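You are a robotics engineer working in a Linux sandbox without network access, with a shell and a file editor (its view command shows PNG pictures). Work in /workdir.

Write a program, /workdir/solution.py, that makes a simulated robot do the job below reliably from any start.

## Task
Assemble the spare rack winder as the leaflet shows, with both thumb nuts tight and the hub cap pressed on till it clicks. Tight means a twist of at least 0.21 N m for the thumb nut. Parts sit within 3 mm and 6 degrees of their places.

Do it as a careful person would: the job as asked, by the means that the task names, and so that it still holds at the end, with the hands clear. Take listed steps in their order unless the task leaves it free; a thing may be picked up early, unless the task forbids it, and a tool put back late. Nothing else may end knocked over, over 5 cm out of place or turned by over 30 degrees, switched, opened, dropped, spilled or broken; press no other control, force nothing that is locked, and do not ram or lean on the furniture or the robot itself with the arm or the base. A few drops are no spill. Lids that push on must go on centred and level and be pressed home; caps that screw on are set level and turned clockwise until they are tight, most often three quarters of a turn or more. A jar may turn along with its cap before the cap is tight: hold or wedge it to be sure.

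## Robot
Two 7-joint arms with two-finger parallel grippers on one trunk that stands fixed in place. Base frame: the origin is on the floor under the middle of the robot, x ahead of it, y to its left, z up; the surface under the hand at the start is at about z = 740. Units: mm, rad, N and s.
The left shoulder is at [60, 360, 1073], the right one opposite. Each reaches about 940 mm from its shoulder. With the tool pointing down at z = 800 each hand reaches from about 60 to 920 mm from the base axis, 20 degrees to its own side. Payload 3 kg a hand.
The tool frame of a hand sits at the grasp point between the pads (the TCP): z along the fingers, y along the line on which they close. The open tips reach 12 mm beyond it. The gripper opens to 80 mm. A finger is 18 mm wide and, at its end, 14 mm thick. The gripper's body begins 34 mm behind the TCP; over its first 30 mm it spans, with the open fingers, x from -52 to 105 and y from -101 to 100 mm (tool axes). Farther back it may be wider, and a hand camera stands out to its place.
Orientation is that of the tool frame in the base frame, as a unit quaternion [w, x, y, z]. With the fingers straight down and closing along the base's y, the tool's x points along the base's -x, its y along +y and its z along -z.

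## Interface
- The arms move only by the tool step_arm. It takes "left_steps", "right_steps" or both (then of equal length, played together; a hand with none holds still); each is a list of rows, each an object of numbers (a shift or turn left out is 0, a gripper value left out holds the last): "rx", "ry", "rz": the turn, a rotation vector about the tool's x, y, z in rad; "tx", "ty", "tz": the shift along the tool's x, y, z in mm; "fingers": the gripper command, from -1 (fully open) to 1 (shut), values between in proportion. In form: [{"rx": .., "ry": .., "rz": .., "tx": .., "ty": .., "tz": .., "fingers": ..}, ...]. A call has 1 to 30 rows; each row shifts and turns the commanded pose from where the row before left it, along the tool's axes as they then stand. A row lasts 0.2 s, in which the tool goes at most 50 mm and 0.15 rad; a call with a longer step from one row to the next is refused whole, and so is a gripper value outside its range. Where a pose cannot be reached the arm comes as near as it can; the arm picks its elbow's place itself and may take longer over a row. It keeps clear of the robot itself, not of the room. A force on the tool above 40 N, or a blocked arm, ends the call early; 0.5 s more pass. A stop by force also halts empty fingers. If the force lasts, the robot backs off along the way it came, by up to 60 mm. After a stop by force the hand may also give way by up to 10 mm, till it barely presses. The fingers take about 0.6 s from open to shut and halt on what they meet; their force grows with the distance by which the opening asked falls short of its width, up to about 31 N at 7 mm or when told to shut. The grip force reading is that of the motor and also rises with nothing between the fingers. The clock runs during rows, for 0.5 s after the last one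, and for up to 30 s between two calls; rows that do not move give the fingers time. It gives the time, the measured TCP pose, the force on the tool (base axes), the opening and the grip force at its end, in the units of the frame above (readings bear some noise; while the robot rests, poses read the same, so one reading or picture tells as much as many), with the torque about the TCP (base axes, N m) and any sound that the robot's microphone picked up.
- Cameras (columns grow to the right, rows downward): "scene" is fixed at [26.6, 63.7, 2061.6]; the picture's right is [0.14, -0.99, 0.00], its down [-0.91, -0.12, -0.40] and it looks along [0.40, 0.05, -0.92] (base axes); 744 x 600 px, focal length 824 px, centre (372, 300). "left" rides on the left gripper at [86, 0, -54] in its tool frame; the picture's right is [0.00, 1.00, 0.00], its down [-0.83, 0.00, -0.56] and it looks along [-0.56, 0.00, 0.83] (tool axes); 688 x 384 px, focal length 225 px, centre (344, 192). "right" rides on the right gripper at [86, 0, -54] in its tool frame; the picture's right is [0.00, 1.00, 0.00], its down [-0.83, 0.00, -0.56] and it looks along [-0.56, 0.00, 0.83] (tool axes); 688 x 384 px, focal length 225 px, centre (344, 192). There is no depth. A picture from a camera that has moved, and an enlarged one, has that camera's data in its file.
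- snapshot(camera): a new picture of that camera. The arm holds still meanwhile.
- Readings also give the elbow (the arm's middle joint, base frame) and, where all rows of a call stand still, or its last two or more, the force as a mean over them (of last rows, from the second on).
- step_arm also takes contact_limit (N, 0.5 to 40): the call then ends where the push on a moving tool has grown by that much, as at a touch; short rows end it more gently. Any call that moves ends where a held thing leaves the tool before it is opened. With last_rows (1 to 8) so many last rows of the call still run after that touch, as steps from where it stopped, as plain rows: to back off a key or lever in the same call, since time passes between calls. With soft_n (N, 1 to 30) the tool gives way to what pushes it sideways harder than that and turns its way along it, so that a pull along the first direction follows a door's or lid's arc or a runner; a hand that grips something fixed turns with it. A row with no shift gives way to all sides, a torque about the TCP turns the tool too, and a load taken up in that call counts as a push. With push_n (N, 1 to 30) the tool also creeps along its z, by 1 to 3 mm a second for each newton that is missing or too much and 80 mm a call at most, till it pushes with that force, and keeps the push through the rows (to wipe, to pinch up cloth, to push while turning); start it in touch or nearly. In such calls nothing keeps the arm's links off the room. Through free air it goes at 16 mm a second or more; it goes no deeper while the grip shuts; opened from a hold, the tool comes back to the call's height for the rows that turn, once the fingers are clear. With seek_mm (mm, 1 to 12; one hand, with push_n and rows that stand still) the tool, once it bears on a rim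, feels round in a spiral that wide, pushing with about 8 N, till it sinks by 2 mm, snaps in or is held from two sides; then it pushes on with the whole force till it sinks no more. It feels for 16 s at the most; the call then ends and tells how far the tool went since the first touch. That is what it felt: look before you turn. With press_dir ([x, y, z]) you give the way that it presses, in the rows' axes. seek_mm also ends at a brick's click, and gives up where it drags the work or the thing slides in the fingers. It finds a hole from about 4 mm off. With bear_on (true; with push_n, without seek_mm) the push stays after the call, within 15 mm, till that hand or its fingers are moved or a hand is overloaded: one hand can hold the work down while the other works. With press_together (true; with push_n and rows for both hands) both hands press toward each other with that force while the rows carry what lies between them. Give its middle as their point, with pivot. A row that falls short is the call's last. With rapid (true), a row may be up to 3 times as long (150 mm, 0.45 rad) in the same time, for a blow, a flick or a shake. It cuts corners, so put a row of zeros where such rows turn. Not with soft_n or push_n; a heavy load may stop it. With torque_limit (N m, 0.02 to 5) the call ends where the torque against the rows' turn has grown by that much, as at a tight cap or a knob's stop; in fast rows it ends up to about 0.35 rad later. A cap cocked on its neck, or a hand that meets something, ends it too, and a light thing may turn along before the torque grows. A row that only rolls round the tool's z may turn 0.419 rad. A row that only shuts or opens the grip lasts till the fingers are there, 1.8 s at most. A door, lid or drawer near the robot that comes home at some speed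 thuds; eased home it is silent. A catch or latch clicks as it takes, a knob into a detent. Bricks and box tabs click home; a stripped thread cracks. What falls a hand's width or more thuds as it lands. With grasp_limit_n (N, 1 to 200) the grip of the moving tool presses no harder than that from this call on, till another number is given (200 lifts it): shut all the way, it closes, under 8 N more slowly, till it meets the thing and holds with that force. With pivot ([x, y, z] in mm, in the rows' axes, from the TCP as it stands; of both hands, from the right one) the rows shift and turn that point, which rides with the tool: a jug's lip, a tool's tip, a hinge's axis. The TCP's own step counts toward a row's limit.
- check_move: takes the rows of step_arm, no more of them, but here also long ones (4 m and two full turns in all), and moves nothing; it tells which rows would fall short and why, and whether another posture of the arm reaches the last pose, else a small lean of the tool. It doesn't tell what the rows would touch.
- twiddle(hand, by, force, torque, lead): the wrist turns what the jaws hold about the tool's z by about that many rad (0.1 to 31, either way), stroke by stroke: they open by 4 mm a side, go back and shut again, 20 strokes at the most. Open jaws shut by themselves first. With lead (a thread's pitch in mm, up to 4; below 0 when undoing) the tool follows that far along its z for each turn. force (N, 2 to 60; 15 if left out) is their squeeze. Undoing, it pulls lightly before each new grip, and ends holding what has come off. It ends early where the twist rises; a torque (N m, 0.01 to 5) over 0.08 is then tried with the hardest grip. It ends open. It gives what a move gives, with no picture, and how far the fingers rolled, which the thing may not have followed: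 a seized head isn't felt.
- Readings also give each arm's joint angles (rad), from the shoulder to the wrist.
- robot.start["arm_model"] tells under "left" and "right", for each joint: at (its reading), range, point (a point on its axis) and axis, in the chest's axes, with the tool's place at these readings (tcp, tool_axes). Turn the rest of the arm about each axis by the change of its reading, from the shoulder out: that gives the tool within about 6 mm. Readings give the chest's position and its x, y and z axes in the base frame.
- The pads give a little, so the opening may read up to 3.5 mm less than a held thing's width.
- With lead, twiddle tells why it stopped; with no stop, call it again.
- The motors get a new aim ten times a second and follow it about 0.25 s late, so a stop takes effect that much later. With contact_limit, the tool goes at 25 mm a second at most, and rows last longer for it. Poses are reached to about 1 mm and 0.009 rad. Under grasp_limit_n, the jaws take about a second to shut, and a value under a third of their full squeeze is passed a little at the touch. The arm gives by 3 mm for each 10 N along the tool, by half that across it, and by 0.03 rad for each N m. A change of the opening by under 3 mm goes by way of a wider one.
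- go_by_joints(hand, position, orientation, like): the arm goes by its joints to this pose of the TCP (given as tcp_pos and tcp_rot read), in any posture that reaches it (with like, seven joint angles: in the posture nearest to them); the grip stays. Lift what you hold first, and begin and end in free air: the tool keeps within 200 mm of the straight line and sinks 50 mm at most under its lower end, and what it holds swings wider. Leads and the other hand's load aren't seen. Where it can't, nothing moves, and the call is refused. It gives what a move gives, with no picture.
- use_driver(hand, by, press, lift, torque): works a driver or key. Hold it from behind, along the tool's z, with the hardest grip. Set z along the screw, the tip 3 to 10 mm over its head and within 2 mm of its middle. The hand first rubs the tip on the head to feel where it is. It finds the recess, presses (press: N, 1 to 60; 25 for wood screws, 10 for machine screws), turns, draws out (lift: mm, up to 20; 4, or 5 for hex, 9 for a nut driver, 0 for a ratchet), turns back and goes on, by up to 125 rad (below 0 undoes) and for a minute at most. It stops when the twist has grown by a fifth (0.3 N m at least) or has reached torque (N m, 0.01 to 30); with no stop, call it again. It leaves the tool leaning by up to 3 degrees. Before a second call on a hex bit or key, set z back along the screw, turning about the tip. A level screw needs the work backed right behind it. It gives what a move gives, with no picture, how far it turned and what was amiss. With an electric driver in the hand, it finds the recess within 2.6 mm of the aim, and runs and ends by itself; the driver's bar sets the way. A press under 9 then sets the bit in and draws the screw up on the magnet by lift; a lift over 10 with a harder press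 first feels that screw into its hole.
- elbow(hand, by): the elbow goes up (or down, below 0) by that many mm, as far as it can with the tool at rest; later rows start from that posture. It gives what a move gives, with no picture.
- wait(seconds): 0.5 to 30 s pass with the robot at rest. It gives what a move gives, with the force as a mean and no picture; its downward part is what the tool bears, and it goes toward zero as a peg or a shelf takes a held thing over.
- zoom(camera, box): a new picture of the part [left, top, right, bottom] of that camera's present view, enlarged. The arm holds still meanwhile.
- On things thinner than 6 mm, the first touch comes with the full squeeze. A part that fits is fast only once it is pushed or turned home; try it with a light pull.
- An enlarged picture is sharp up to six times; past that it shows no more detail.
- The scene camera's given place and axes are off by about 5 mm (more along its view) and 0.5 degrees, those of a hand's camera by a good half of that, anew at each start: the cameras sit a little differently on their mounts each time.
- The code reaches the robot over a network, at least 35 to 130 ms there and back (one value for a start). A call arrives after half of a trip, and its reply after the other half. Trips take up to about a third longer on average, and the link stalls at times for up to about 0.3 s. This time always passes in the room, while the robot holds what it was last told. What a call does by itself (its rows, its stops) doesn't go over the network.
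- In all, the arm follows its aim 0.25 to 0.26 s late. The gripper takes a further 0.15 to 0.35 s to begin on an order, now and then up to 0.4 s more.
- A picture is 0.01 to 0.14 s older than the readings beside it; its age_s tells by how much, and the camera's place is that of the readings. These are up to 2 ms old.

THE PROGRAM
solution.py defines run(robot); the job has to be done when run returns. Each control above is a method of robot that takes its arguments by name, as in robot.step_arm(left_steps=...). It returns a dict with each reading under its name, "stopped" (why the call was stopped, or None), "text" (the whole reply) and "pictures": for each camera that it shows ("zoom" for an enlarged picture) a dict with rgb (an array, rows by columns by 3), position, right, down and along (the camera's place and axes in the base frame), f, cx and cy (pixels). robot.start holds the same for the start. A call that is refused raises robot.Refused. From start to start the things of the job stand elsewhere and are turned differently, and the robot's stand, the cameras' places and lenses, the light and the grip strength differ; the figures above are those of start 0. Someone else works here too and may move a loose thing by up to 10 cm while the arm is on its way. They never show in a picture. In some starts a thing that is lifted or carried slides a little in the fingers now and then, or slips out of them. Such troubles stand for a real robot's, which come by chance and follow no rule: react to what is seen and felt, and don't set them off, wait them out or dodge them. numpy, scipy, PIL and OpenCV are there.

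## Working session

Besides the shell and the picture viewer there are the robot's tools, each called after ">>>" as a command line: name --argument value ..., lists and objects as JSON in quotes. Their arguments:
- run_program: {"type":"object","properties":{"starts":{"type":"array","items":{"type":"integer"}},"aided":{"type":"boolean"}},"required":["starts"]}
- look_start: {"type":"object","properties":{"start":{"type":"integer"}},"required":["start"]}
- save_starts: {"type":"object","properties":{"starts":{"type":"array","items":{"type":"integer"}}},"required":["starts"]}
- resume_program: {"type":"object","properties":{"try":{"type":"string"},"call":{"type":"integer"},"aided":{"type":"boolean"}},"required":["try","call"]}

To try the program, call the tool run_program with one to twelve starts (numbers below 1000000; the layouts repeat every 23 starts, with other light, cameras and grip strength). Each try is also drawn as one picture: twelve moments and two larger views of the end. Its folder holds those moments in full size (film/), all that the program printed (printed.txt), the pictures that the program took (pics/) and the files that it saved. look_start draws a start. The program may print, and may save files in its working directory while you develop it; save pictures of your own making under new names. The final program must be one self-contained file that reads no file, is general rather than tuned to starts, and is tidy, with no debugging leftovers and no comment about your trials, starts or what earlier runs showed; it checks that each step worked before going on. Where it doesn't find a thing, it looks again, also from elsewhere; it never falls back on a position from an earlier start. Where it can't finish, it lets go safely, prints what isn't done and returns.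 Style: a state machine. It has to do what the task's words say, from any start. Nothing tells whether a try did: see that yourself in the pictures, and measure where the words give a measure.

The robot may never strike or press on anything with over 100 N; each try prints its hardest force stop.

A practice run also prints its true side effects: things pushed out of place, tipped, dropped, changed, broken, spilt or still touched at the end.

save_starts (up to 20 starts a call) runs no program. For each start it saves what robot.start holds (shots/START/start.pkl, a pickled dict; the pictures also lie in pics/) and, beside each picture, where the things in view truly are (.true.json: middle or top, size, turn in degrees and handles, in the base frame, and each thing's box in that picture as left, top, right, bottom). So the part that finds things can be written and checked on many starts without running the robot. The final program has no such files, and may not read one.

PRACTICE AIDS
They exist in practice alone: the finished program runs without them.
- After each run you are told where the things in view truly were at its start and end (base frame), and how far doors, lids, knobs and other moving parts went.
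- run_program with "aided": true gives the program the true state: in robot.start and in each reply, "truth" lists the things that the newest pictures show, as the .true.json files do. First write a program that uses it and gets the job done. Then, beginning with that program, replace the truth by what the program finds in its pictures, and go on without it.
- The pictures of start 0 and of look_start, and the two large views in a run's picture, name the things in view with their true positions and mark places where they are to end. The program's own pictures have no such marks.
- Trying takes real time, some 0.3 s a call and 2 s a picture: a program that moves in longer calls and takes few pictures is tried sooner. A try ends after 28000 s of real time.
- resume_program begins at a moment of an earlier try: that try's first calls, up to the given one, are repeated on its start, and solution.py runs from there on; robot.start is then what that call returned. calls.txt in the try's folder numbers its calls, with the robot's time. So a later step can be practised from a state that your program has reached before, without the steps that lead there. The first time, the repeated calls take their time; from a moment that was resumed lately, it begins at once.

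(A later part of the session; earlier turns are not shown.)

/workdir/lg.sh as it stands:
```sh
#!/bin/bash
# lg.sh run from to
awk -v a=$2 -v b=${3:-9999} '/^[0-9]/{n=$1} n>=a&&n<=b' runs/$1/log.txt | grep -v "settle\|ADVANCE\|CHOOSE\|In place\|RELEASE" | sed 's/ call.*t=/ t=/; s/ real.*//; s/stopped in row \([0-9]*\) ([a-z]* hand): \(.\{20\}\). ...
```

>>> run_program --starts '[0,1,2,4,5,6,8,9,13,16]' --aided true

```text
start 0: the program ran to its end; ended at 691 s after 292 calls; force stops 1, the hardest at 40 N; side effects: none; picture: runs/025_start0/film.png
truly, at the start (base frame, mm): wire drum middle [583.0, 420.0, 756.0], turned -90.0 degrees; wire drum middle [462.0, 91.0, 747.0], turned -70.0 degrees; large gear middle [438.0, 378.0, 749.0], turned 172.0 degrees; ratchet wheel middle [485.0, 225.0, 753.0], turned -115.0 degrees; small gear middle [667.0, 339.0, 759.0], turned 50.0 degrees; pawl middle [710.0, 68.0, 750.0], turned -88.0 degrees; spacer sleeve middle [500.0, -20.0, 764.0], turned 40.0 degrees; spacer sleeve middle [489.0, -82.0, 764.0], turned -28.0 degrees; cover plate middle [713.0, -190.0, 761.0], turned -90.0 degrees; crank handle middle [590.0, -113.0, 758.0], turned -101.0 degrees; thumb nut middle [773.0, 84.0, 747.0], turned 169.0 degrees; thumb nut middle [440.0, -170.0, 747.0], turned -66.0 degrees; hub cap middle [707.0, -63.0, 757.0], turned 68.0 degrees; beige parts board middle [643.0, -190.0, 755.0], turned -90.0 degrees; green parts board middle [643.0, 330.0, 744.0], turned -90.0 degrees; winder wall plate middle [618.0, 70.0, 792.0], turned -90.0 degrees
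truly, at the end (base frame, mm): wire drum middle [583.0, 420.0, 756.0], turned -90.0 degrees; wire drum middle [462.0, 91.0, 747.0], turned -70.0 degrees; large gear middle [438.0, 378.0, 749.0], turned 172.0 degrees; ratchet wheel middle [485.0, 225.0, 753.0], turned -115.0 degrees; small gear middle [667.0, 339.0, 759.0], turned 50.0 degrees; pawl middle [710.0, 68.0, 750.0], turned -88.0 degrees; spacer sleeve middle [617.0, 142.0, 772.0], turned 37.0 degrees; spacer sleeve middle [618.0, -2.0, 772.0], turned 7.0 degrees; cover plate middle [618.0, 70.0, 799.0], turned -90.0 degrees; crank handle middle [587.0, -105.0, 758.0], turned -101.0 degrees; thumb nut middle [451.0, -80.0, 747.0], turned -67.0 degrees; thumb nut middle [440.0, -170.0, 747.0], turned -66.0 degrees; hub cap middle [451.0, 2.0, 748.0], turned 115.0 degrees; red t-shirt middle [690.0, 574.0, 776.0]; yellow t-shirt middle [706.0, -434.0, 776.0]; white wash tub middle [698.0, 578.0, 762.0], turned 90.0 degrees
The cover plate is pushed to where it can be gripped.
The cover plate is pushed to where it can be gripped.
carry: the left arm fell short
recover: go_by_joints was refused: it found no way there; nothing moved
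end: left 0 states 82 calls 291 real 1466 cpu 269

start 1: the program ran to its end; ended at 689 s after 279 calls; force stops 0; side effects: none; picture: runs/025_start1/film.png
truly, at the start (base frame, mm): wire drum middle [426.0, 211.0, 747.0], turned 41.0 degrees; wire drum middle [743.0, 90.0, 747.0], turned -104.0 degrees; large gear middle [865.0, 330.0, 749.0], turned -20.0 degrees; ratchet wheel middle [494.0, 33.0, 753.0], turned 166.0 degrees; small gear middle [577.0, 207.0, 759.0], turned -5.0 degrees; pawl middle [391.0, 385.0, 750.0], turned 36.0 degrees; spacer sleeve middle [380.0, -226.0, 764.0], turned -119.0 degrees; spacer sleeve middle [835.0, -303.0, 764.0], turned -142.0 degrees; cover plate middle [713.0, -240.0, 761.0], turned -90.0 degrees; crank handle middle [756.0, -120.0, 755.0], turned 148.0 degrees; thumb nut middle [444.0, -241.0, 747.0], turned -98.0 degrees; thumb nut middle [516.0, 89.0, 747.0], turned 17.0 degrees; hub cap middle [579.0, -344.0, 757.0], turned 46.0 degrees; beige parts board middle [643.0, -240.0, 755.0], turned -90.0 degrees; green parts board middle [632.0, 274.0, 744.0], turned -91.0 degrees; winder wall plate middle [618.0, 20.0, 792.0], turned -90.0 degrees
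truly, at the end (base frame, mm): wire drum middle [426.0, 211.0, 747.0], turned 41.0 degrees; wire drum middle [743.0, 90.0, 747.0], turned -104.0 degrees; large gear middle [865.0, 330.0, 749.0], turned -20.0 degrees; ratchet wheel middle [494.0, 33.0, 753.0], turned 166.0 degrees; small gear middle [577.0, 207.0, 759.0], turned -5.0 degrees; pawl middle [391.0, 385.0, 750.0], turned 36.0 degrees; spacer sleeve middle [619.0, 92.0, 772.0], turned -78.0 degrees; spacer sleeve middle [618.0, -52.0, 772.0], turned -90.0 degrees; cover plate middle [618.0, 20.0, 799.0], turned -90.0 degrees; crank handle middle [747.0, -120.0, 755.0], turned 118.0 degrees; thumb nut middle [444.0, -241.0, 747.0], turned -98.0 degrees; thumb nut middle [454.0, -100.0, 747.0], turned -21.0 degrees; hub cap middle [431.0, 101.0, 748.0], turned -40.0 degrees; red t-shirt middle [690.0, 524.0, 776.0]; yellow t-shirt middle [706.0, -484.0, 776.0]; white wash tub middle [698.0, 528.0, 762.0], turned 90.0 degrees
The cover plate is pushed to where it can be gripped.
The fingers did not close on the cover plate.
end: left 0 states 79 calls 279 real 1437 cpu 231

start 2: the program ran to its end; ended at 706 s after 287 calls; force stops 0; side effects: none; picture: runs/025_start2/film.png
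truly, at the start (base frame, mm): wire drum middle [527.0, 287.0, 754.0], turned -46.0 degrees; wire drum middle [406.0, 176.0, 747.0], turned -83.0 degrees; large gear middle [756.0, 298.0, 758.0], turned 134.0 degrees; ratchet wheel middle [652.0, 111.0, 762.0], turned -20.0 degrees; small gear middle [552.0, 214.0, 759.0], turned 153.0 degrees; pawl middle [520.0, -77.0, 750.0], turned -46.0 degrees; spacer sleeve middle [723.0, -402.0, 773.0], turned 116.0 degrees; spacer sleeve middle [479.0, -368.0, 764.0], turned 11.0 degrees; cover plate middle [713.0, -290.0, 761.0], turned -90.0 degrees; crank handle middle [522.0, -291.0, 754.0], turned 5.0 degrees; thumb nut middle [731.0, 40.0, 747.0], turned 145.0 degrees; thumb nut middle [823.0, -288.0, 747.0], turned 163.0 degrees; hub cap middle [545.0, -237.0, 757.0], turned -11.0 degrees; beige parts board middle [643.0, -290.0, 755.0], turned -90.0 degrees; green parts board middle [643.0, 230.0, 744.0], turned -90.0 degrees; yellow t-shirt middle [706.0, -534.0, 776.0]
truly, at the end (base frame, mm): wire drum middle [527.0, 287.0, 754.0], turned -46.0 degrees; wire drum middle [406.0, 176.0, 747.0], turned -83.0 degrees; large gear middle [756.0, 298.0, 758.0], turned 134.0 degrees; ratchet wheel middle [652.0, 111.0, 762.0], turned -20.0 degrees; small gear middle [552.0, 214.0, 759.0], turned 153.0 degrees; pawl middle [520.0, -77.0, 750.0], turned -46.0 degrees; spacer sleeve middle [618.0, -101.0, 772.0], turned 13.0 degrees; spacer sleeve middle [619.0, 42.0, 772.0], turned 49.0 degrees; cover plate middle [619.0, -30.0, 799.0], turned -90.0 degrees; crank handle middle [518.0, -282.0, 754.0], turned 8.0 degrees; thumb nut middle [449.0, 20.0, 747.0], turned 7.0 degrees; thumb nut middle [823.0, -288.0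, 747.0], turned 163.0 degrees; hub cap middle [628.0, 13.0, 756.0], turned -20.0 degrees; red t-shirt middle [690.0, 474.0, 776.0]; yellow t-shirt middle [706.0, -534.0, 776.0]; blue wash tub middle [698.0, -538.0, 762.0], turned 90.0 degrees
The cover plate is pushed to where it can be gripped.
The fingers did not close on the cover plate.
make_room: there is no way to take the hub cap
make_room: there is no way to take the hub cap
end: left 0 states 83 calls 287 real 1456 cpu 258

start 4: the program ran to its end; ended at 712 s after 291 calls; force stops 0; side effects: none; picture: runs/025_start4/film.png
truly, at the start (base frame, mm): wire drum middle [521.0, 248.0, 753.0], turned 47.0 degrees; wire drum middle [426.0, 159.0, 747.0], turned -163.0 degrees; large gear middle [668.0, 255.0, 758.0], turned 6.0 degrees; ratchet wheel middle [492.0, 7.0, 753.0], turned -174.0 degrees; small gear middle [761.0, -37.0, 750.0], turned 73.0 degrees; pawl middle [741.0, 226.0, 759.0], turned 151.0 degrees; spacer sleeve middle [490.0, -391.0, 764.0], turned -149.0 degrees; spacer sleeve middle [490.0, -213.0, 764.0], turned -180.0 degrees; cover plate middle [713.0, -290.0, 761.0], turned -90.0 degrees; crank handle middle [719.0, -100.0, 749.0], turned -73.0 degrees; thumb nut middle [501.0, -92.0, 747.0], turned -99.0 degrees; thumb nut middle [453.0, -441.0, 747.0], turned -160.0 degrees; hub cap middle [495.0, -410.0, 750.0], turned -93.0 degrees; winder wall plate middle [618.0, -30.0, 792.0], turned -90.0 degrees; beige parts board middle [643.0, -290.0, 755.0], turned -90.0 degrees; green parts board middle [643.0, 230.0, 744.0], turned -90.0 degrees
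truly, at the end (base frame, mm): wire drum middle [521.0, 248.0, 753.0], turned 47.0 degrees; wire drum middle [426.0, 159.0, 747.0], turned -163.0 degrees; large gear middle [668.0, 255.0, 758.0], turned 6.0 degrees; ratchet wheel middle [492.0, 7.0, 753.0], turned -174.0 degrees; small gear middle [761.0, -37.0, 750.0], turned 73.0 degrees; pawl middle [741.0, 226.0, 759.0], turned 151.0 degrees; spacer sleeve middle [618.0, -102.0, 772.0], turned -118.0 degrees; spacer sleeve middle [618.0, 42.0, 772.0], turned -164.0 degrees; cover plate middle [617.0, -30.0, 799.0], turned -90.0 degrees; crank handle middle [721.0, -91.0, 750.0], turned -80.0 degrees; thumb nut middle [631.0, 10.0, 755.0], turned -57.0 degrees; thumb nut middle [453.0, -441.0, 747.0], turned -160.0 degrees; hub cap middle [455.0, -119.0, 750.0], turned -101.0 degrees; red t-shirt middle [690.0, 474.0, 776.0]; yellow t-shirt middle [706.0, -534.0, 776.0]; white wash tub middle [698.0, 478.0, 762.0], turned 90.0 degrees
The cover plate is pushed to where it can be gripped.
The fingers did not close on the cover plate.
make_room: there is no way to take the thumb nut
make_room: there is no way to take the thumb nut
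end: left 0 states 86 calls 291 real 1502 cpu 272

start 5: the program ran to its end; ended at 680 s after 300 calls; force stops 0; side effects: none; picture: runs/025_start5/film.png
truly, at the start (base frame, mm): wire drum middle [463.0, 236.0, 747.0], turned -39.0 degrees; wire drum middle [478.0, 355.0, 747.0], turned -41.0 degrees; large gear middle [774.0, 383.0, 755.0], turned 149.0 degrees; ratchet wheel middle [466.0, 483.0, 753.0], turned 137.0 degrees; small gear middle [632.0, 260.0, 759.0], turned 58.0 degrees; pawl middle [746.0, 213.0, 759.0], turned 77.0 degrees; spacer sleeve middle [523.0, -291.0, 764.0], turned 134.0 degrees; spacer sleeve middle [648.0, -129.0, 773.0], turned 36.0 degrees; cover plate middle [713.0, -190.0, 761.0], turned -90.0 degrees; crank handle middle [541.0, 90.0, 750.0], turned 113.0 degrees; thumb nut middle [650.0, -221.0, 756.0], turned -171.0 degrees; thumb nut middle [508.0, -12.0, 747.0], turned 165.0 degrees; hub cap middle [466.0, -129.0, 748.0], turned 73.0 degrees; green parts board middle [643.0, 330.0, 744.0], turned -90.0 degrees; beige parts board middle [643.0, -190.0, 755.0], turned -90.0 degrees; red t-shirt middle [690.0, 574.0, 776.0]
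truly, at the end (base frame, mm): wire drum middle [463.0, 236.0, 747.0], turned -39.0 degrees; wire drum middle [478.0, 355.0, 747.0], turned -41.0 degrees; large gear middle [774.0, 383.0, 755.0], turned 149.0 degrees; ratchet wheel middle [466.0, 483.0, 753.0], turned 137.0 degrees; small gear middle [632.0, 260.0, 759.0], turned 58.0 degrees; pawl middle [746.0, 213.0, 759.0], turned 77.0 degrees; spacer sleeve middle [617.0, -2.0, 772.0], turned 150.0 degrees; spacer sleeve middle [618.0, 141.0, 772.0], turned 45.0 degrees; cover plate middle [618.0, 69.0, 799.0], turned -90.0 degrees; crank handle middle [541.0, 90.0, 750.0], turned 113.0 degrees; thumb nut middle [645.0, -206.0, 756.0], turned -170.0 degrees; thumb nut middle [433.0, 2.0, 747.0], turned -172.0 degrees; hub cap middle [431.0, 123.0, 748.0], turned 88.0 degrees; red t-shirt middle [690.0, 574.0, 776.0]; yellow t-shirt middle [706.0, -434.0, 776.0]; white wash tub middle [698.0, 578.0, 762.0], turned 90.0 degrees
The cover plate is pushed to where it can be gripped.
carry: the right arm fell short
recover: go_by_joints was refused: it found no way there; nothing moved
end: left 0 states 84 calls 299 real 1434 cpu 243

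start 6: the program ran to its end; ended at 623 s after 264 calls; force stops 0; side effects: none; picture: runs/025_start6/film.png
truly, at the start (base frame, mm): wire drum middle [795.0, 453.0, 756.0], turned 120.0 degrees; wire drum middle [687.0, 446.0, 756.0], turned -99.0 degrees; large gear middle [483.0, 406.0, 749.0], turned -51.0 degrees; ratchet wheel middle [846.0, 375.0, 753.0], turned -130.0 degrees; small gear middle [649.0, 292.0, 759.0], turned 121.0 degrees; pawl middle [810.0, 128.0, 750.0], turned -57.0 degrees; spacer sleeve middle [553.0, -104.0, 748.0], turned 92.0 degrees; spacer sleeve middle [641.0, -116.0, 773.0], turned 67.0 degrees; cover plate middle [763.0, -140.0, 761.0], turned -90.0 degrees; crank handle middle [471.0, 148.0, 750.0], turned 40.0 degrees; thumb nut middle [516.0, 82.0, 747.0], turned 14.0 degrees; thumb nut middle [584.0, -217.0, 756.0], turned -82.0 degrees; hub cap middle [817.0, 37.0, 748.0], turned -71.0 degrees; green parts board middle [693.0, 380.0, 744.0], turned -90.0 degrees; winder wall plate middle [668.0, 120.0, 792.0], turned -90.0 degrees; beige parts board middle [693.0, -140.0, 755.0], turned -90.0 degrees
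truly, at the end (base frame, mm): wire drum middle [795.0, 453.0, 756.0], turned 120.0 degrees; wire drum middle [687.0, 446.0, 756.0], turned -99.0 degrees; large gear middle [483.0, 406.0, 749.0], turned -51.0 degrees; ratchet wheel middle [846.0, 375.0, 753.0], turned -130.0 degrees; small gear middle [649.0, 292.0, 759.0], turned 121.0 degrees; pawl middle [810.0, 128.0, 750.0], turned -57.0 degrees; spacer sleeve middle [669.0, 192.0, 772.0], turned 164.0 degrees; spacer sleeve middle [668.0, 48.0, 772.0], turned 76.0 degrees; cover plate middle [668.0, 120.0, 799.0], turned -90.0 degrees; crank handle middle [471.0, 148.0, 750.0], turned 40.0 degrees; thumb nut middle [495.0, 6.0, 747.0], turned 37.0 degrees; thumb nut middle [584.0, -217.0, 756.0], turned -82.0 degrees; hub cap middle [472.0, -137.0, 748.0], turned 63.0 degrees; green parts board middle [693.0, 380.0, 744.0], turned -90.0 degrees; red t-shirt middle [740.0, 624.0, 776.0]
The cover plate is pushed to where it can be gripped.
The cover plate is pushed to where it can be gripped.
end: left 0 states 74 calls 264 real 1377 cpu 241

start 8: the program ran to its end; ended at 787 s after 346 calls; force stops 0; side effects: none; picture: runs/025_start8/film.png
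truly, at the start (base frame, mm): wire drum middle [536.0, 196.0, 756.0], turned -10.0 degrees; wire drum middle [749.0, 189.0, 756.0], turned 12.0 degrees; large gear middle [734.0, 349.0, 758.0], turned 7.0 degrees; ratchet wheel middle [475.0, 94.0, 753.0], turned -144.0 degrees; small gear middle [739.0, -20.0, 750.0], turned -92.0 degrees; pawl middle [551.0, 293.0, 759.0], turned 108.0 degrees; spacer sleeve middle [517.0, -16.0, 764.0], turned 146.0 degrees; spacer sleeve middle [743.0, -61.0, 764.0], turned -169.0 degrees; cover plate middle [713.0, -240.0, 761.0], turned -90.0 degrees; crank handle middle [585.0, -332.0, 758.0], turned -165.0 degrees; thumb nut middle [601.0, -140.0, 756.0], turned 37.0 degrees; thumb nut middle [499.0, 34.0, 747.0], turned 175.0 degrees; hub cap middle [452.0, -164.0, 748.0], turned 30.0 degrees; green parts board middle [643.0, 280.0, 744.0], turned -90.0 degrees; beige parts board middle [643.0, -240.0, 755.0], turned -90.0 degrees; winder wall plate middle [618.0, 20.0, 792.0], turned -90.0 degrees
truly, at the end (base frame, mm): wire drum middle [536.0, 196.0, 756.0], turned -10.0 degrees; wire drum middle [749.0, 189.0, 756.0], turned 12.0 degrees; large gear middle [734.0, 349.0, 758.0], turned 7.0 degrees; ratchet wheel middle [475.0, 94.0, 753.0], turned -144.0 degrees; small gear middle [739.0, -20.0, 750.0], turned -92.0 degrees; pawl middle [551.0, 293.0, 759.0], turned 108.0 degrees; spacer sleeve middle [617.0, 92.0, 772.0], turned 142.0 degrees; spacer sleeve middle [618.0, -52.0, 772.0], turned -157.0 degrees; cover plate middle [617.0, 20.0, 799.0], turned -90.0 degrees; crank handle middle [584.0, -324.0, 758.0], turned -165.0 degrees; thumb nut middle [597.0, -131.0, 756.0], turned 38.0 degrees; thumb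 nut middle [431.0, 1.0, 747.0], turned -67.0 degrees; hub cap middle [430.0, -99.0, 748.0], turned 134.0 degrees; red t-shirt middle [690.0, 524.0, 776.0]; yellow t-shirt middle [706.0, -484.0, 776.0]; blue wash tub middle [698.0, -488.0, 762.0], turned 90.0 degrees
The cover plate is pushed to where it can be gripped.
The fingers did not close on the cover plate.
carry: the left arm was stopped: stopped in row 13 (left hand): the held thing left the tool; the commanded pose is now the measured one
The thumb nut has slipped out of the fingers.
end: left 0 states 89 calls 346 real 1613 cpu 278

start 9: the program ran to its end; ended at 1781 s after 846 calls; force stops 0; side effects: winder cap on the floor; picture: runs/025_start9/film.png
truly, at the start (base frame, mm): wire drum middle [513.0, 139.0, 747.0], turned -51.0 degrees; wire drum middle [648.0, 297.0, 756.0], turned 61.0 degrees; large gear middle [793.0, 308.0, 758.0], turned -90.0 degrees; ratchet wheel middle [829.0, 29.0, 753.0], turned -175.0 degrees; small gear middle [628.0, -6.0, 750.0], turned -123.0 degrees; pawl middle [792.0, 190.0, 759.0], turned 159.0 degrees; spacer sleeve middle [664.0, -168.0, 773.0], turned 99.0 degrees; spacer sleeve middle [606.0, -291.0, 764.0], turned -69.0 degrees; cover plate middle [813.0, -290.0, 761.0], turned -90.0 degrees; crank handle middle [612.0, -199.0, 754.0], turned 1.0 degrees; thumb nut middle [755.0, -179.0, 756.0], turned -14.0 degrees; thumb nut middle [613.0, -129.0, 747.0], turned -8.0 degrees; hub cap middle [698.0, -212.0, 757.0], turned -85.0 degrees; green parts board middle [743.0, 230.0, 744.0], turned -90.0 degrees; winder wall plate middle [718.0, -30.0, 792.0], turned -90.0 degrees; beige parts board middle [743.0, -290.0, 755.0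], turned -90.0 degrees
truly, at the end (base frame, mm): wire drum middle [513.0, 139.0, 747.0], turned -51.0 degrees; wire drum middle [648.0, 297.0, 756.0], turned 61.0 degrees; large gear middle [793.0, 308.0, 758.0], turned -90.0 degrees; ratchet wheel middle [829.0, 29.0, 753.0], turned -175.0 degrees; small gear middle [628.0, -6.0, 750.0], turned -123.0 degrees; pawl middle [792.0, 190.0, 759.0], turned 159.0 degrees; spacer sleeve middle [714.0, 53.0, 772.0], turned 115.0 degrees; spacer sleeve middle [720.0, -90.0, 772.0], turned -48.0 degrees; cover plate middle [717.0, -19.0, 799.0], turned -88.0 degrees; crank handle middle [626.0, -184.0, 754.0], turned 11.0 degrees; thumb nut middle [492.0, -59.0, 747.0], turned -45.0 degrees; thumb nut middle [613.0, -122.0, 747.0], turned -5.0 degrees
The fingers did not close on the thumb nut.
The fingers did not close on the thumb nut.
The fingers did not close on the thumb nut.
The thumb nut is pushed to where it can be gripped.
The hub cap is pushed to where it can be gripped.
The hub cap is pushed to where it can be gripped.
The hub cap is pushed to where it can be gripped.
carry: there is nowhere to put the hub cap
carry: there is nowhere to put the hub cap
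carry: there is nowhere to put the hub cap
carry: there is nowhere to put the hub cap
carry: there is nowhere to put the hub cap
carry: there is nowhere to put the hub cap
carry: there is nowhere to put the hub cap
carry: there is nowhere to put the hub cap
carry: there is nowhere to put the hub cap
carry: there is nowhere to put the hub cap
carry: there is nowhere to put the hub cap
carry: there is nowhere to put the hub cap
carry: there is nowhere to put the hub cap
carry: there is nowhere to put the hub cap
carry: there is nowhere to put the hub cap
carry: there is nowhere to put the hub cap
carry: there is nowhere to put the hub cap
carry: there is nowhere to put the hub cap
carry: there is nowhere to put the hub cap
carry: there is nowhere to put the hub cap
carry: there is nowhere to put the hub cap
carry: there is nowhere to put the hub cap
carry: there is nowhere to put the hub cap
carry: there is nowhere to put the hub cap
carry: there is nowhere to put the hub cap
carry: there is nowhere to put the hub cap
carry: there is nowhere to put the hub cap
carry: there is nowhere to put the hub cap
carry: there is nowhere to put the hub cap
carry: there is nowhere to put the hub cap
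carry: there is nowhere to put the hub cap
carry: there is nowhere to put the hub cap
carry: there is nowhere to put the hub cap
carry: there is nowhere to put the hub cap
carry: there is nowhere to put the hub cap
carry: the hub cap is no longer in the fingers
The hub cap has slipped out of the fingers.
The cover plate is pushed to where it can be gripped.
The fingers did not close on the cover plate.
The fingers did not close on the cover plate.
The fingers did not close on the cover plate.
The cover plate is pushed to where it can be gripped.
The cover plate is pushed to where it can be gripped.
The cover plate is pushed to where it can be gripped.
The fingers did not close on the cover plate.
The fingers did not close on the cover plate.
The cover plate is pushed to where it can be gripped.
end: left 0 states 212 calls 846 real 2863 cpu 694

start 13: the program ran to its end; ended at 1143 s after 502 calls; force stops 0; side effects: none; picture: runs/025_start13/film.png
truly, at the start (base frame, mm): wire drum middle [763.0, 433.0, 756.0], turned 155.0 degrees; wire drum middle [490.0, 435.0, 747.0], turned 100.0 degrees; large gear middle [553.0, 346.0, 754.0], turned 15.0 degrees; ratchet wheel middle [787.0, 165.0, 753.0], turned 105.0 degrees; small gear middle [858.0, 371.0, 750.0], turned -62.0 degrees; pawl middle [516.0, 279.0, 750.0], turned 175.0 degrees; spacer sleeve middle [855.0, -187.0, 764.0], turned -51.0 degrees; spacer sleeve middle [782.0, -253.0, 773.0], turned 83.0 degrees; cover plate middle [763.0, -140.0, 761.0], turned -90.0 degrees; crank handle middle [578.0, -164.0, 755.0], turned 163.0 degrees; thumb nut middle [769.0, 64.0, 747.0], turned 15.0 degrees; thumb nut middle [515.0, 186.0, 747.0], turned -63.0 degrees; hub cap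 middle [496.0, -235.0, 748.0], turned 179.0 degrees; beige parts board middle [693.0, -140.0, 755.0], turned -90.0 degrees; yellow t-shirt middle [756.0, -384.0, 776.0]; blue wash tub middle [748.0, -388.0, 762.0], turned 90.0 degrees
truly, at the end (base frame, mm): wire drum middle [763.0, 433.0, 756.0], turned 155.0 degrees; wire drum middle [490.0, 435.0, 747.0], turned 100.0 degrees; large gear middle [553.0, 346.0, 754.0], turned 15.0 degrees; ratchet wheel middle [787.0, 165.0, 753.0], turned 105.0 degrees; small gear middle [858.0, 371.0, 750.0], turned -62.0 degrees; pawl middle [516.0, 279.0, 750.0], turned 175.0 degrees; spacer sleeve middle [668.0, 211.0, 772.0], turned 29.0 degrees; spacer sleeve middle [669.0, 67.0, 772.0], turned -159.0 degrees; cover plate middle [669.0, 138.0, 799.0], turned -90.0 degrees; crank handle middle [577.0, -164.0, 755.0], turned 163.0 degrees; thumb nut middle [769.0, 62.0, 747.0], turned 15.0 degrees; thumb nut middle [689.0, 88.0, 755.0], turned -68.0 degrees; hub cap middle [650.0, 184.0, 756.0], turned -154.0 degrees; green parts board middle [693.0, 380.0, 744.0], turned -90.0 degrees; red t-shirt middle [740.0, 624.0, 776.0]
The cover plate is pushed to where it can be gripped.
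The cover plate is pushed to where it can be gripped.
carry: the right arm was stopped: stopped in row 18 (right hand): the held thing left the tool; the commanded pose is now the measured one
The cover plate has slipped out of the fingers.
carry: the left arm fell short
recover: go_by_joints was refused: it found no way there; nothing moved
The cover plate did not go on.
The cover plate did not go on.
The cover plate did not go on.
The cover plate did not go on.
The thumb nut is not where it seemed to be.
carry: the thumb nut is no longer in the fingers
The thumb nut has slipped out of the fingers.
recover: the left arm was stopped: stopped in row 1 (left hand): the held thing left the tool; the commanded pose is now the measured one
make_room: there is no way to take the hub cap
make_room: there is no way to take the hub cap
end: left 0 states 120 calls 501 real 2180 cpu 408

start 16: the program ran to its end; ended at 672 s after 298 calls; force stops 0; side effects: none; picture: runs/025_start16/film.png
truly, at the start (base frame, mm): wire drum middle [619.0, 360.0, 756.0], turned 59.0 degrees; wire drum middle [521.0, 280.0, 753.0], turned -112.0 degrees; large gear middle [776.0, 329.0, 755.0], turned 150.0 degrees; ratchet wheel middle [750.0, 9.0, 753.0], turned -11.0 degrees; small gear middle [687.0, 343.0, 759.0], turned 142.0 degrees; pawl middle [769.0, 205.0, 750.0], turned 103.0 degrees; spacer sleeve middle [482.0, -215.0, 764.0], turned -39.0 degrees; spacer sleeve middle [703.0, -54.0, 764.0], turned -145.0 degrees; cover plate middle [713.0, -240.0, 761.0], turned -90.0 degrees; crank handle middle [700.0, 148.0, 754.0], turned 159.0 degrees; thumb nut middle [504.0, -34.0, 747.0], turned -164.0 degrees; thumb nut middle [460.0, -130.0, 747.0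], turned 105.0 degrees; hub cap middle [535.0, -281.0, 757.0], turned -138.0 degrees; green parts board middle [643.0, 280.0, 744.0], turned -90.0 degrees; beige parts board middle [643.0, -240.0, 755.0], turned -90.0 degrees; winder wall plate middle [618.0, 20.0, 792.0], turned -90.0 degrees
truly, at the end (base frame, mm): wire drum middle [619.0, 360.0, 756.0], turned 59.0 degrees; wire drum middle [521.0, 280.0, 753.0], turned -112.0 degrees; large gear middle [776.0, 329.0, 755.0], turned 150.0 degrees; ratchet wheel middle [750.0, 9.0, 753.0], turned -11.0 degrees; pawl middle [769.0, 205.0, 750.0], turned 103.0 degrees; spacer sleeve middle [618.0, -52.0, 772.0], turned -43.0 degrees; spacer sleeve middle [618.0, 92.0, 772.0], turned -148.0 degrees; cover plate middle [618.0, 21.0, 799.0], turned -90.0 degrees; crank handle middle [700.0, 148.0, 754.0], turned 159.0 degrees; thumb nut middle [504.0, -34.0, 747.0], turned -164.0 degrees; thumb nut middle [451.0, 62.0, 747.0], turned 144.0 degrees; hub cap middle [432.0, -99.0, 748.0], turned -122.0 degrees; red t-shirt middle [690.0, 524.0, 776.0]; yellow t-shirt middle [706.0, -484.0, 776.0]; white wash tub middle [698.0, 528.0, 762.0], turned 90.0 degrees; blue wash tub middle [698.0, -488.0, 762.0], turned 90.0 degrees
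The cover plate is pushed to where it can be gripped.
end: left 0 states 81 calls 298 real 1474 cpu 234
```

```bash
cd /workdir && W=200 ./lg.sh 025_start0 39 64 | cut -c1-230
```

```text
39 INSPECT [cover plate on the sleeves] t=312
 examine p144 cover plate [ 712.8 -189.7 757.2] t[0.1 0. ] y-90.2 off 0.7 L1.14
40 PLAN [cover plate on the sleeves] t=326
 >> The cover plate is pushed to where it can be gripped.
41 INSPECT [cover plate on the sleeves] t=370
 examine p157 cover plate [ 703.5 -168.2 764.6] t180 y-89.7 off 46.9 L1.16
42 PLAN [cover plate on the sleeves] t=376
 grasp right c62 lean-138 op60 h5 [ 703. -131. 772.] tilt42 tw15 st670 
43 GRASP [cover plate on the sleeves] t=376
 loose p160 [0.2 0.1] L1.19
44 CARRY [cover plate on the sleeves] t=401
 held p164 d [-0.1 -0.1 0.5] r [0.7 0.3 0.4] L1.16 op43.7
 placing c133 [405. 28. 860.] tilt60 tw48 st418 part [397.2 40.9 824.3] t78 y120.4
45 SET_DOWN [cover plate on the sleeves] t=413
 held p168 d [ 0.5 -0. -0. ] r [-0.4 -0.4 -0.2] L0.52 op43.7
 stop: r6 the force on the too [405.4 29. 859.6] [ 0.6 -0.1 -0.2]
46 INSPECT [cover plate on the sleeves] t=421
 examine p176 cover plate [420.5 0.2 738. ] t[ 0.8 -1.4] y119.6 off 97.4 L1.29
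47 PLAN [cover plate on the sleeves] t=429
48 MAKE_ROOM [cover plate on the sleeves] t=429
 >> The cover plate is pushed to where it can be gripped.
 stop: r7 the force on the too [421.2 0.8 760.3] [ 0.1 -0.6 -0.4]
49 INSPECT [cover plate on the sleeves] t=478
 examine p188 cover plate [438.1 29.1 747.6] t180 y120.7 off 2.3 L1.13
50 PLAN [cover plate on the sleeves] t=484
 grasp left c65 lean-138 op60 h5 [457. -3. 756.] tilt42 tw32 st618 
51 GRASP [cover plate on the sleeves] t=484
 loose p191 [-0.3 0.1] L1.24
52 CARRY [cover plate on the sleeves] t=508
 held p196 d [ 0.1 -0.2 0.3] r [ 0.2 0. -0. ] L1.10 op43.5
 ~ left hand out of reach, approached as far as the arm can: row 5 (row 5: joint 6 at its end (1 is at the shoulder); short by 4.0 mm and 0.035 rad)
 ~ left hand out of reach, approached as far as the arm can: row 1 (row 1: joint 6 at its end (1 is at the shoulder); short by 17.0 mm and 0.035 rad)
 >> carry: the left arm fell short
53 RECOVER [cover plate on the sleeves] t=520
 >> recover: go_by_joints was refused: it found no way there; nothing moved
54 RECOVER [cover plate on the sleeves] t=524
55 CARRY [cover plate on the sleeves] t=527
 held p206 d [ 0.4 0. -0.5] r [-0.2 -0.5 -0.1] L0.91 op43.5
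 check_move: left hand would fall short: row 4, 5, 6 (row 4: joint 6 at its end (1 is at the shoulder); short by 15.0 mm and 0.017 rad; another posture of the arm reaches the last pose)
 check_move: left hand would fall short: row 3, 4, 5, 6 (row 3: joint 6 at its end (1 is at the shoulder); short by 3.0 mm and 0.0 rad; another posture of the arm reaches the last pose)
 check_move: left hand would fall short: row 3, 4, 5, 6 (row 3: joint 6 at its end (1 is at the shoulder); short by 6.0 mm and 0.0 rad; another posture of the arm reaches the last pose)
 check_move: left hand would fall short: row 6, 7, 8, 9, 10, 11, 12, 13, 14, 15 (row 6: joint 6 at its end (1 is at the shoulder); short by 5.0 mm and 0.035 rad; another posture of the arm reaches the
 check_move: left hand would fall short: row 6, 7, 8, 9, 10, 11, 12, 13, 14, 15 (row 6: joint 6 at its end (1 is at the shoulder); short by 4.0 mm and 0.017 rad; another posture of the arm reaches the
 placing c133 [ 405. -104. 860.] tilt60 tw-40 st459 part [ 397.5 -117.3 824.1] t77 y-121.9
56 SET_DOWN [cover plate on the sleeves] t=536
 held p214 d [-0. -0.1 0.4] r [0.1 0.1 0.1] L0.62 op43.5
 stop: r6 the force on the too [ 405.5 -104.8 860.2] [-0.2 -0.2 -0.1]
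57 INSPECT [cover plate on the sleeves] t=544
 examine p222 cover plate [415. -84.3 739.2] t[0.5 0.7] y-120.2 off 91.6 L1.30
58 PLAN [cover plate on the sleeves] t=553
 grasp left c22 lean0 op60 h0 [415. -84. 754.] tilt0 tw-24 st492 
59 GRASP [cover plate on the sleeves] t=553
 loose p225 [ 0.3 -0. ] L1.29
60 CARRY [cover plate on the sleeves] t=568
 held p230 d [-0.1 -0.1 -0.5] r [ 0.3 -0.3 -0.3] L1.24 op43.7
 placing c3 [618. 71. 820.] tilt0 tw-18 st541 part [617.7 70.2 805.8] t[0. 0.] y-90.0
61 ALIGN [cover plate on the sleeves] t=573
 held p233 d [-0.5 0. 0.2] r [-0. -0. 0.] L1.03 op43.7
 plate p234 moved [0.4 0.5] yaw -89.94 m0.60
62 INSERT [cover plate on the sleeves] t=578
 at [ 1. 0.1 80.3] t[0. 0.] y0.2 F [ 0.2 0.3 -0.5]
63 ALIGN [cover plate on the sleeves] t=580
 held p238 d [ 0.2 -0. -0.1] r [-0.1 0.1 0. ] L1.03 op43.7
 plate p239 moved [-0.3 -0.2] yaw -90.02 m0.73
64 INSERT [cover plate on the sleeves] t=580
 at [ 0.7 0.8 65.7] t[0. 0.] y0.1 F [-3.5 0. -1.1]
```

```bash
cd /workdir && W=200 ./lg.sh 025_start13 39 95 | cut -c1-200 | grep -v "settle\|loose p"
```

```text
39 INSPECT [cover plate on the sleeves] t=344
 examine p152 cover plate [ 763. -139.7 756.9] t[ 0.4 -0.1] y-90.0 off 0.3 L1.15
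40 PLAN [cover plate on the sleeves] t=353
 >> The cover plate is pushed to where it can be gripped.
41 INSPECT [cover plate on the sleeves] t=393
 examine p162 cover plate [ 718.8 -139.5 762.1] t168 y-90.8 off 26.2 L1.17
42 PLAN [cover plate on the sleeves] t=398
43 MAKE_ROOM [cover plate on the sleeves] t=398
 >> The cover plate is pushed to where it can be gripped.
44 INSPECT [cover plate on the sleeves] t=443
 examine p173 cover plate [719.4 -67. 762.5] t167 y-90.3 off 1.7 L1.14
45 PLAN [cover plate on the sleeves] t=449
 grasp right c57 lean156 op60 h3 [720. 4. 766.] tilt27 tw23 st611 
46 GRASP [cover plate on the sleeves] t=449
 stop: r8 the force on the too [721. 3.3 765.7] [ 1. -0.3 0.4]
47 CARRY [cover plate on the sleeves] t=471
 held p180 d [-0.4 0.3 1.1] r [ 1.3 -0.2 -0.4] L0.68 op44.1
 stop: r18 the held thing left [417.5 60.8 798.9] [-0.3 0.4 -0.6]
 >> carry: the right arm was stopped: stopped in row 18 (right hand): the held thing left the tool; the commanded pose is now the measured one
48 RECOVER [cover plate on the sleeves] t=478
 >> The cover plate has slipped out of the fingers.
50 SURVEY [cover plate on the sleeves] t=480
 found 7s gear [553 347] t9 1.12, drum [762 433] t2 1.28, drum [491 435] t1 1.34, pawl [516 279] t4 1.13, nut [769 64] t2 1.27, gear [857 370] t5 1.06, wheel [787 165] t1 0.99, handle [ 577 -164] t90 
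52 INSPECT [cover plate on the sleeves] t=521
 examine p213 cover plate [478. -5.9 747.9] t180 y-63.5 off 1.3 L1.25
53 PLAN [cover plate on the sleeves] t=538
 grasp left c64 lean-138 op60 h9 [495. -39. 756.] tilt42 tw28 st667 
54 GRASP [cover plate on the sleeves] t=538
55 CARRY [cover plate on the sleeves] t=564
 held p221 d [ 0.4 0.3 -0.1] r [-0.3 0.1 0. ] L1.29 op43.8
 ~ left hand out of reach, approached as far as the arm can: row 8 (row 8: joint 6 at its end (1 is at the shoulder); short by 15.0 mm and 0.0 rad)
 ~ left hand out of reach, approached as far as the arm can: row 1 (row 1: joint 6 at its end (1 is at the shoulder); short by 18.0 mm and 0.035 rad)
 >> carry: the left arm fell short
56 RECOVER [cover plate on the sleeves] t=576
 >> recover: go_by_joints was refused: it found no way there; nothing moved
57 RECOVER [cover plate on the sleeves] t=580
58 CARRY [cover plate on the sleeves] t=583
 held p231 d [ 0.2 0.1 -0.4] r [-0.1 -0.6 -0.1] L0.88 op43.8
 check_move: left hand would fall short: row 4, 5, 6 (row 4: joint 6 at its end (1 is at the shoulder); short by 19.0 mm and 0.035 rad; another posture of the arm reaches the last pose)
 check_move: left hand would fall short: row 4, 5, 6 (row 4: joint 6 at its end (1 is at the shoulder); short by 21.0 mm and 0.035 rad; another posture of the arm reaches the last pose)
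 check_move: left hand would fall short: row 4, 5, 6 (row 4: joint 6 at its end (1 is at the shoulder); short by 7.0 mm and 0.017 rad; another posture of the arm reaches the last pose)
 placing c132 [451. -91. 858.] tilt60 tw-11 st426 part [ 451.6 -106. 823.9] t77 y91.2
59 SET_DOWN [cover plate on the sleeves] t=590
 held p237 d [-0.6 0. 1.3] r [0.2 0.6 0. ] L0.54 op43.8
60 INSPECT [cover plate on the sleeves] t=598
 examine p245 cover plate [449.8 -67.3 739.1] t[-1.3 0.7] y-89.4 off 92.4 L1.19
61 PLAN [cover plate on the sleeves] t=607
 grasp left c22 lean0 op60 h0 [450. -67. 754.] tilt0 tw3 st501 
62 GRASP [cover plate on the sleeves] t=607
63 CARRY [cover plate on the sleeves] t=624
 held p255 d [ 0.1 0.2 -0.5] r [-0. -0.1 -0. ] L1.03 op43.6
 placing c4 [668. 120. 820.] tilt0 tw-24 st567 part [668. 120.4 806.4] t[-0. 0.] y-90.0
64 ALIGN [cover plate on the sleeves] t=630
 held p258 d [-0.4 -0.1 0. ] r [ 0.2 -0.3 0.1] L0.93 op43.6
 plate p259 moved [1. 0.3] yaw -89.99 m0.78
65 INSERT [cover plate on the sleeves] t=639
 stop: r5 the force on the too [668.9 122.4 850.2] [-0.8 0.5 0.3]
 held p267 d [-1. 0. -0.2] r [ -0.1 -14.5 0.1] L0.63 op43.6
 plate p268 moved [-0.9 0.1] yaw -89.83 m0.86
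 held p271 d [ 0.6 -0. -0.3] r [-0.5 7.4 -0.1] L0.88 op43.6
 plate p272 moved [-0.3 -0.3] yaw -90.09 m0.81
 at [ 4.5 0.5 79.1] t[ 0.2 -0.1] y0.4 F [-0.3 -1. -1.5]
66 ALIGN [cover plate on the sleeves] t=661
 held p273 d [ 0.1 0. -0. ] r [-0.3 0. -0. ] L0.85 op43.6
 plate p274 moved [0. 0.] yaw -90.09 m0.81
67 INSERT [cover plate on the sleeves] t=667
 stop: r4 the force on the too [668.5 119.8 829.2] [-1.6 0.6 0.7]
 held p278 d [0. 0. 0.1] r [-0.6 -0. -0. ] L0.84 op43.6
 plate p279 moved [0.1 4.9] yaw -90.06 m0.78
 >> The cover plate did not go on.
 at [ 4.5 0.8 86.1] t[ 0.1 -1. ] y0.3 F [-0.9 -2.6 -1.6]
68 ALIGN [cover plate on the sleeves] t=671
 held p281 d [-0. -0. -0.1] r [-0.2 0.1 -0. ] L0.87 op43.6
 plate p282 moved [0.1 0. ] yaw -90.08 m0.75
69 INSERT [cover plate on the sleeves] t=676
 stop: r4 the force on the too [668.5 124.3 828.9] [ 0.6 -0.7 -0.7]
 held p286 d [ 0.1 0. -0.2] r [-0.4 0.3 -0. ] L0.88 op43.6
 plate p287 moved [0.6 4.1] yaw -89.94 m0.79
 >> The cover plate did not go on.
 at [ 4.2 0.4 86.1] t[ 0.3 -0.9] y-0.4 F [-0.8 -1.6 -0.8]
70 ALIGN [cover plate on the sleeves] t=680
 held p289 d [-0. 0. -0.] r [-0.4 0. -0. ] L0.85 op43.6
 plate p290 moved [-0.3 0.5] yaw -90.05 m0.75
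71 INSERT [cover plate on the sleeves] t=686
 stop: r4 the force on the too [668.8 129.3 829.1] [-0.6 -1.2 -0.7]
 held p295 d [-0. 0. -0.1] r [-0.2 0.5 -0. ] L0.88 op43.6
 plate p296 moved [0.2 4.6] yaw -89.96 m0.72
 >> The cover plate did not go on.
 at [ 4.7 0.2 86.3] t[ 0.3 -0.4] y0.1 F [ 0.1 0.4 -2.7]
72 ALIGN [cover plate on the sleeves] t=690
 held p298 d [ 0. 0. -0.1] r [-0.6 0. -0.1] L0.87 op43.6
 plate p299 moved [0.1 0. ] yaw -90.01 m0.78
73 INSERT [cover plate on the sleeves] t=695
 stop: r4 the force on the too [669.1 133.8 828.9] [ 0. 0.1 -0.8]
 held p303 d [-0. 0. -0.1] r [-0.5 0.2 -0.1] L0.87 op43.6
 plate p304 moved [0. 4.3] yaw -90.03 m0.73
 >> The cover plate did not go on.
 at [ 4.3 -0.2 86.3] t[ 0.3 -0.8] y0.1 F [ 1. 0. -1.8]
74 CARRY [cover plate on the sleeves] t=700
 held p306 d [0. 0. 0.] r [-0.1 -0. -0. ] L0.91 op43.6
 placing c8 [451. -40. 755.] tilt6 tw-27 st488 part [451.2 -39.2 742.1] t[-2.9 2.2] y-120.0
75 SET_DOWN [cover plate on the sleeves] t=706
 held p309 d [-0. 0. -0.2] r [ 0.1 -0.1 -0.1] L1.01 op43.6
76 INSPECT [cover plate on the sleeves] t=712
 examine p316 cover plate [451.5 -37.8 747.7] t180 y60.2 off 2.5 L1.27
77 PLAN [cover plate on the sleeves] t=718
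 grasp left c65 lean-138 op60 h5 [433. -70. 756.] tilt42 tw-13 st564 
78 GRASP [cover plate on the sleeves] t=718
79 CARRY [cover plate on the sleeves] t=742
 held p323 d [-0.1 0.1 0.1] r [0.4 0.3 0.2] L1.32 op43.8
 placing c132 [451. -50. 859.] tilt60 tw-15 st401 part [450.6 -67.3 824.2] t78 y-91.0
80 SET_DOWN [cover plate on the sleeves] t=753
 held p327 d [0.1 0.2 0.7] r [-0.1 -0.5 -0.2] L0.58 op43.8
81 INSPECT [cover plate on the sleeves] t=761
 examine p335 cover plate [448.8 -30.7 739.9] t[-1.4 -0.3] y-88.2 off 90.7 L1.28
82 PLAN [cover plate on the sleeves] t=770
 grasp left c19 lean0 op60 h0 [449. -31. 754.] tilt0 tw2 st475 
83 GRASP [cover plate on the sleeves] t=770
84 CARRY [cover plate on the sleeves] t=785
 held p344 d [-0.1 0.2 0.2] r [-0.2 0. -0.4] L1.22 op43.6
 placing c4 [668. 139. 820.] tilt0 tw-25 st561 part [668.5 139. 806.2] t[-0. 0.] y-90.0
85 ALIGN [cover plate on the sleeves] t=791
 held p347 d [-0.3 -0.1 -0. ] r [ 0.2 -0.3 0.1] L1.11 op43.6
 plate p348 moved [-0.2 0.7] yaw -90.01 m0.79
86 INSERT [cover plate on the sleeves] t=800
 at [ 0.3 -0.2 80.9] t[-0.2 0.3] y-0.1 F [-0.4 -0.5 -1.9]
87 ALIGN [cover plate on the sleeves] t=802
 held p356 d [ 0.8 0.4 -0.7] r [-1.7 0.3 0.2] L1.09 op43.6
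 plate p357 moved [ 0.1 -0.4] yaw -90.00 m0.71
88 INSERT [cover plate on the sleeves] t=805
 at [ 0.6 -0.5 66.4] t[-0.3 -0. ] y-0.3 F [ 0.5 -0.5 -2.3]
90 CHECK [cover plate on the sleeves] t=809
 plate p364 moved [-0.6 0.5] yaw -89.98 m0.78
 mounted p363 [ 0.1 0.2 56.5] t[0.3 0.1] y0.1 L1.10
93 INSPECT [thumb nut to a free spot] t=811
 examine p368 thumb nut [688.7 79.4 753.2] t87 y-125.6 off 12.1 L0.40
 examine p368 small gear [677.9 78.4 734.9] t[-1.9 -6.4] y9.5 off 17.1 L0.34
 examine p370 thumb nut [685.4 70.6 743.3] t56 y93.6 off 11.4 L0.47
 examine p370 small gear [684.5 81.5 742.1] t[-1.8 -2.5] y17.9 off 12.6 L0.33
 >> The thumb nut is not where it seemed to be.
94 SURVEY [thumb nut to a free spot] t=829
 found 20s gear [553 346] t8 1.11, drum [762 433] t2 1.29, drum [491 435] t1 1.33, pawl [516 279] t4 1.14, nut [769 64] t2 1.26, gear [857 369] t6 1.04, wheel [787 165] t1 0.98, handle [ 577 -164] t89
```

```bash
cd /workdir && for s in 1 2 4 8; do echo == $s; grep -B9 -A5 "did not close on the cover" runs/025_start$s/log.txt | cut -c1-190 | sed 's/stopped in row/r/;s/the force on the tool changed by as much as was asked; the commanded pose now//' ; done; echo; grep -n "plate p" runs/025_start9/log.txt | awk '{print}' | cut -c1-80 | head -30; grep -n "Traceback" runs/025*/log.txt
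```

```text
== 1
    settle 4 [-0.  -0.5 -0.1] 0.3
41 INSPECT [cover plate on the sleeves] call 155 t=396 real 874
    examine p159 cover plate [ 703.3 -217.3  765. ] t180 y-89.7 off 46.3 L1.15 6.5s
42 PLAN [cover plate on the sleeves] call 159 t=402 real 908
    grasp right c59 lean-144 op60 h3 [ 703. -144.  768.] tilt36 tw17 st652 
43 GRASP [cover plate on the sleeves] call 160 t=402 real 933
    loose p162 [ 0.5 -0.3] L1.27
    settle 1 [-0.4 -0.2 -0.4] 0.2
    stop: r 5 (right hand):  l [ 703.9 -144.   780.5] [-0.4 -0.9  1.6]
  >> The fingers did not close on the cover plate.
44 INSPECT [cover plate on the sleeves] call 166 t=424 real 944
    examine p170 cover plate [ 703.8 -217.4  764.7] t180 y-89.7 off 0.6 L1.08 5.1s
45 PLAN [cover plate on the sleeves] call 170 t=430 real 970
    grasp right c64 lean144 op60 h8 [ 704. -237.  772.] tilt36 tw46 st571 
46 GRASP [cover plate on the sleeves] call 171 t=430 real 1001
== 2
    settle 1 [0.5 0.5 0.1] 0.4
41 INSPECT [cover plate on the sleeves] call 162 t=380 real 864
    examine p166 cover plate [ 701.8 -263.5  765.5] t180 y-89.0 off 41.5 L1.16 6.6s
42 PLAN [cover plate on the sleeves] call 166 t=385 real 879
    grasp right c43 lean-138 op60 h5 [ 701. -226.  767.] tilt42 tw22 st624 
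43 GRASP [cover plate on the sleeves] call 167 t=385 real 896
    loose p169 [0.2 0.1] L1.23
    settle 1 [-0.3  0.4 -0.1] 0.1
    stop: r 6 (right hand):  l [ 701.8 -225.7  771.7] [0.6 0.2 0.2]
  >> The fingers did not close on the cover plate.
44 INSPECT [cover plate on the sleeves] call 173 t=409 real 910
    examine p177 cover plate [ 701.8 -263.2  765.3] t180 y-89.0 off 0.3 L1.21 5.2s
45 PLAN [cover plate on the sleeves] call 177 t=416 real 941
    grasp right c58 lean-144 op60 h6 [ 701. -246.  771.] tilt36 tw-133 st570 
46 GRASP [cover plate on the sleeves] call 178 t=416 real 968
== 4
    settle 4 [ 1.3 -0.5  0. ] 0.4
41 INSPECT [cover plate on the sleeves] call 156 t=376 real 878
    examine p160 cover plate [ 699.1 -260.4  765.1] t180 y-89.1 off 38.5 L1.14 9.4s
42 PLAN [cover plate on the sleeves] call 160 t=382 real 921
    grasp right c45 lean-144 op60 h5 [ 699. -223.  767.] tilt36 tw23 st614 
43 GRASP [cover plate on the sleeves] call 161 t=382 real 948
    loose p163 [ 0.4 -0. ] L1.18
    settle 0 [ 0.1 -0.1  0. ] 0.3
    stop: r 7 (right hand):  l [ 698.7 -223.1  770. ] [0.  0.  0.4]
  >> The fingers did not close on the cover plate.
44 INSPECT [cover plate on the sleeves] call 166 t=406 real 958
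    examine p170 cover plate [ 699.  -260.3  764.9] t180 y-89.0 off 0.2 L1.15 5.1s
45 PLAN [cover plate on the sleeves] call 170 t=413 real 985
    grasp right c49 lean-144 op60 h9 [ 700. -297.  767.] tilt36 tw-128 st571 
46 GRASP [cover plate on the sleeves] call 171 t=413 real 1013
== 8
    settle 1 [-0.3 -0.6 -0.4] 0.3
41 INSPECT [cover plate on the sleeves] call 150 t=348 real 850
    examine p154 cover plate [ 703.7 -217.6  765.2] t180 y-89.2 off 46.2 L1.15 8.0s
42 PLAN [cover plate on the sleeves] call 154 t=354 real 869
    grasp right c43 lean-138 op60 h5 [ 703. -180.  767.] tilt42 tw19 st646 
43 GRASP [cover plate on the sleeves] call 155 t=354 real 899
    loose p157 [-0.   0.1] L1.21
    settle 2 [ 0.1  0.2 -0.1] 0.2
    stop: r 7 (right hand):  l [ 703.  -178.9  770.6] [-0.2  0.3  0.7]
  >> The fingers did not close on the cover plate.
44 INSPECT [cover plate on the sleeves] call 162 t=381 real 913
    examine p166 cover plate [ 703.6 -217.7  764.9] t180 y-89.3 off 0.3 L1.18 5.2s
45 PLAN [cover plate on the sleeves] call 166 t=388 real 935
    grasp left c58 lean144 op60 h4 [ 703. -163.  767.] tilt36 tw-13 st690 
46 GRASP [cover plate on the sleeves] call 168 t=402 real 963

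256:    plate p366 moved [-0.6  3. ] yaw -89.69 m0.75
262:    plate p375 moved [ 0.  -0.3] yaw -89.72 m0.76
279:    plate p392 moved [-0.  -0.1] yaw -89.69 m0.80
285:    plate p402 moved [ 0.  -0.3] yaw -89.70 m0.77
390:    plate p547 moved [2.7 2.6] yaw -89.35 m0.16
392:    plate p550 moved [-0.8  9.1] yaw -88.00 m0.63
393:    plate p550 moved [-0. -0.] yaw -87.98 m0.66
399:    plate p557 moved [0.8 0.3] yaw -87.93 m0.77
405:    plate p563 moved [-1.   0.2] yaw -87.62 m0.76
411:    plate p570 moved [ 0.3 -0.1] yaw -87.88 m0.80
```

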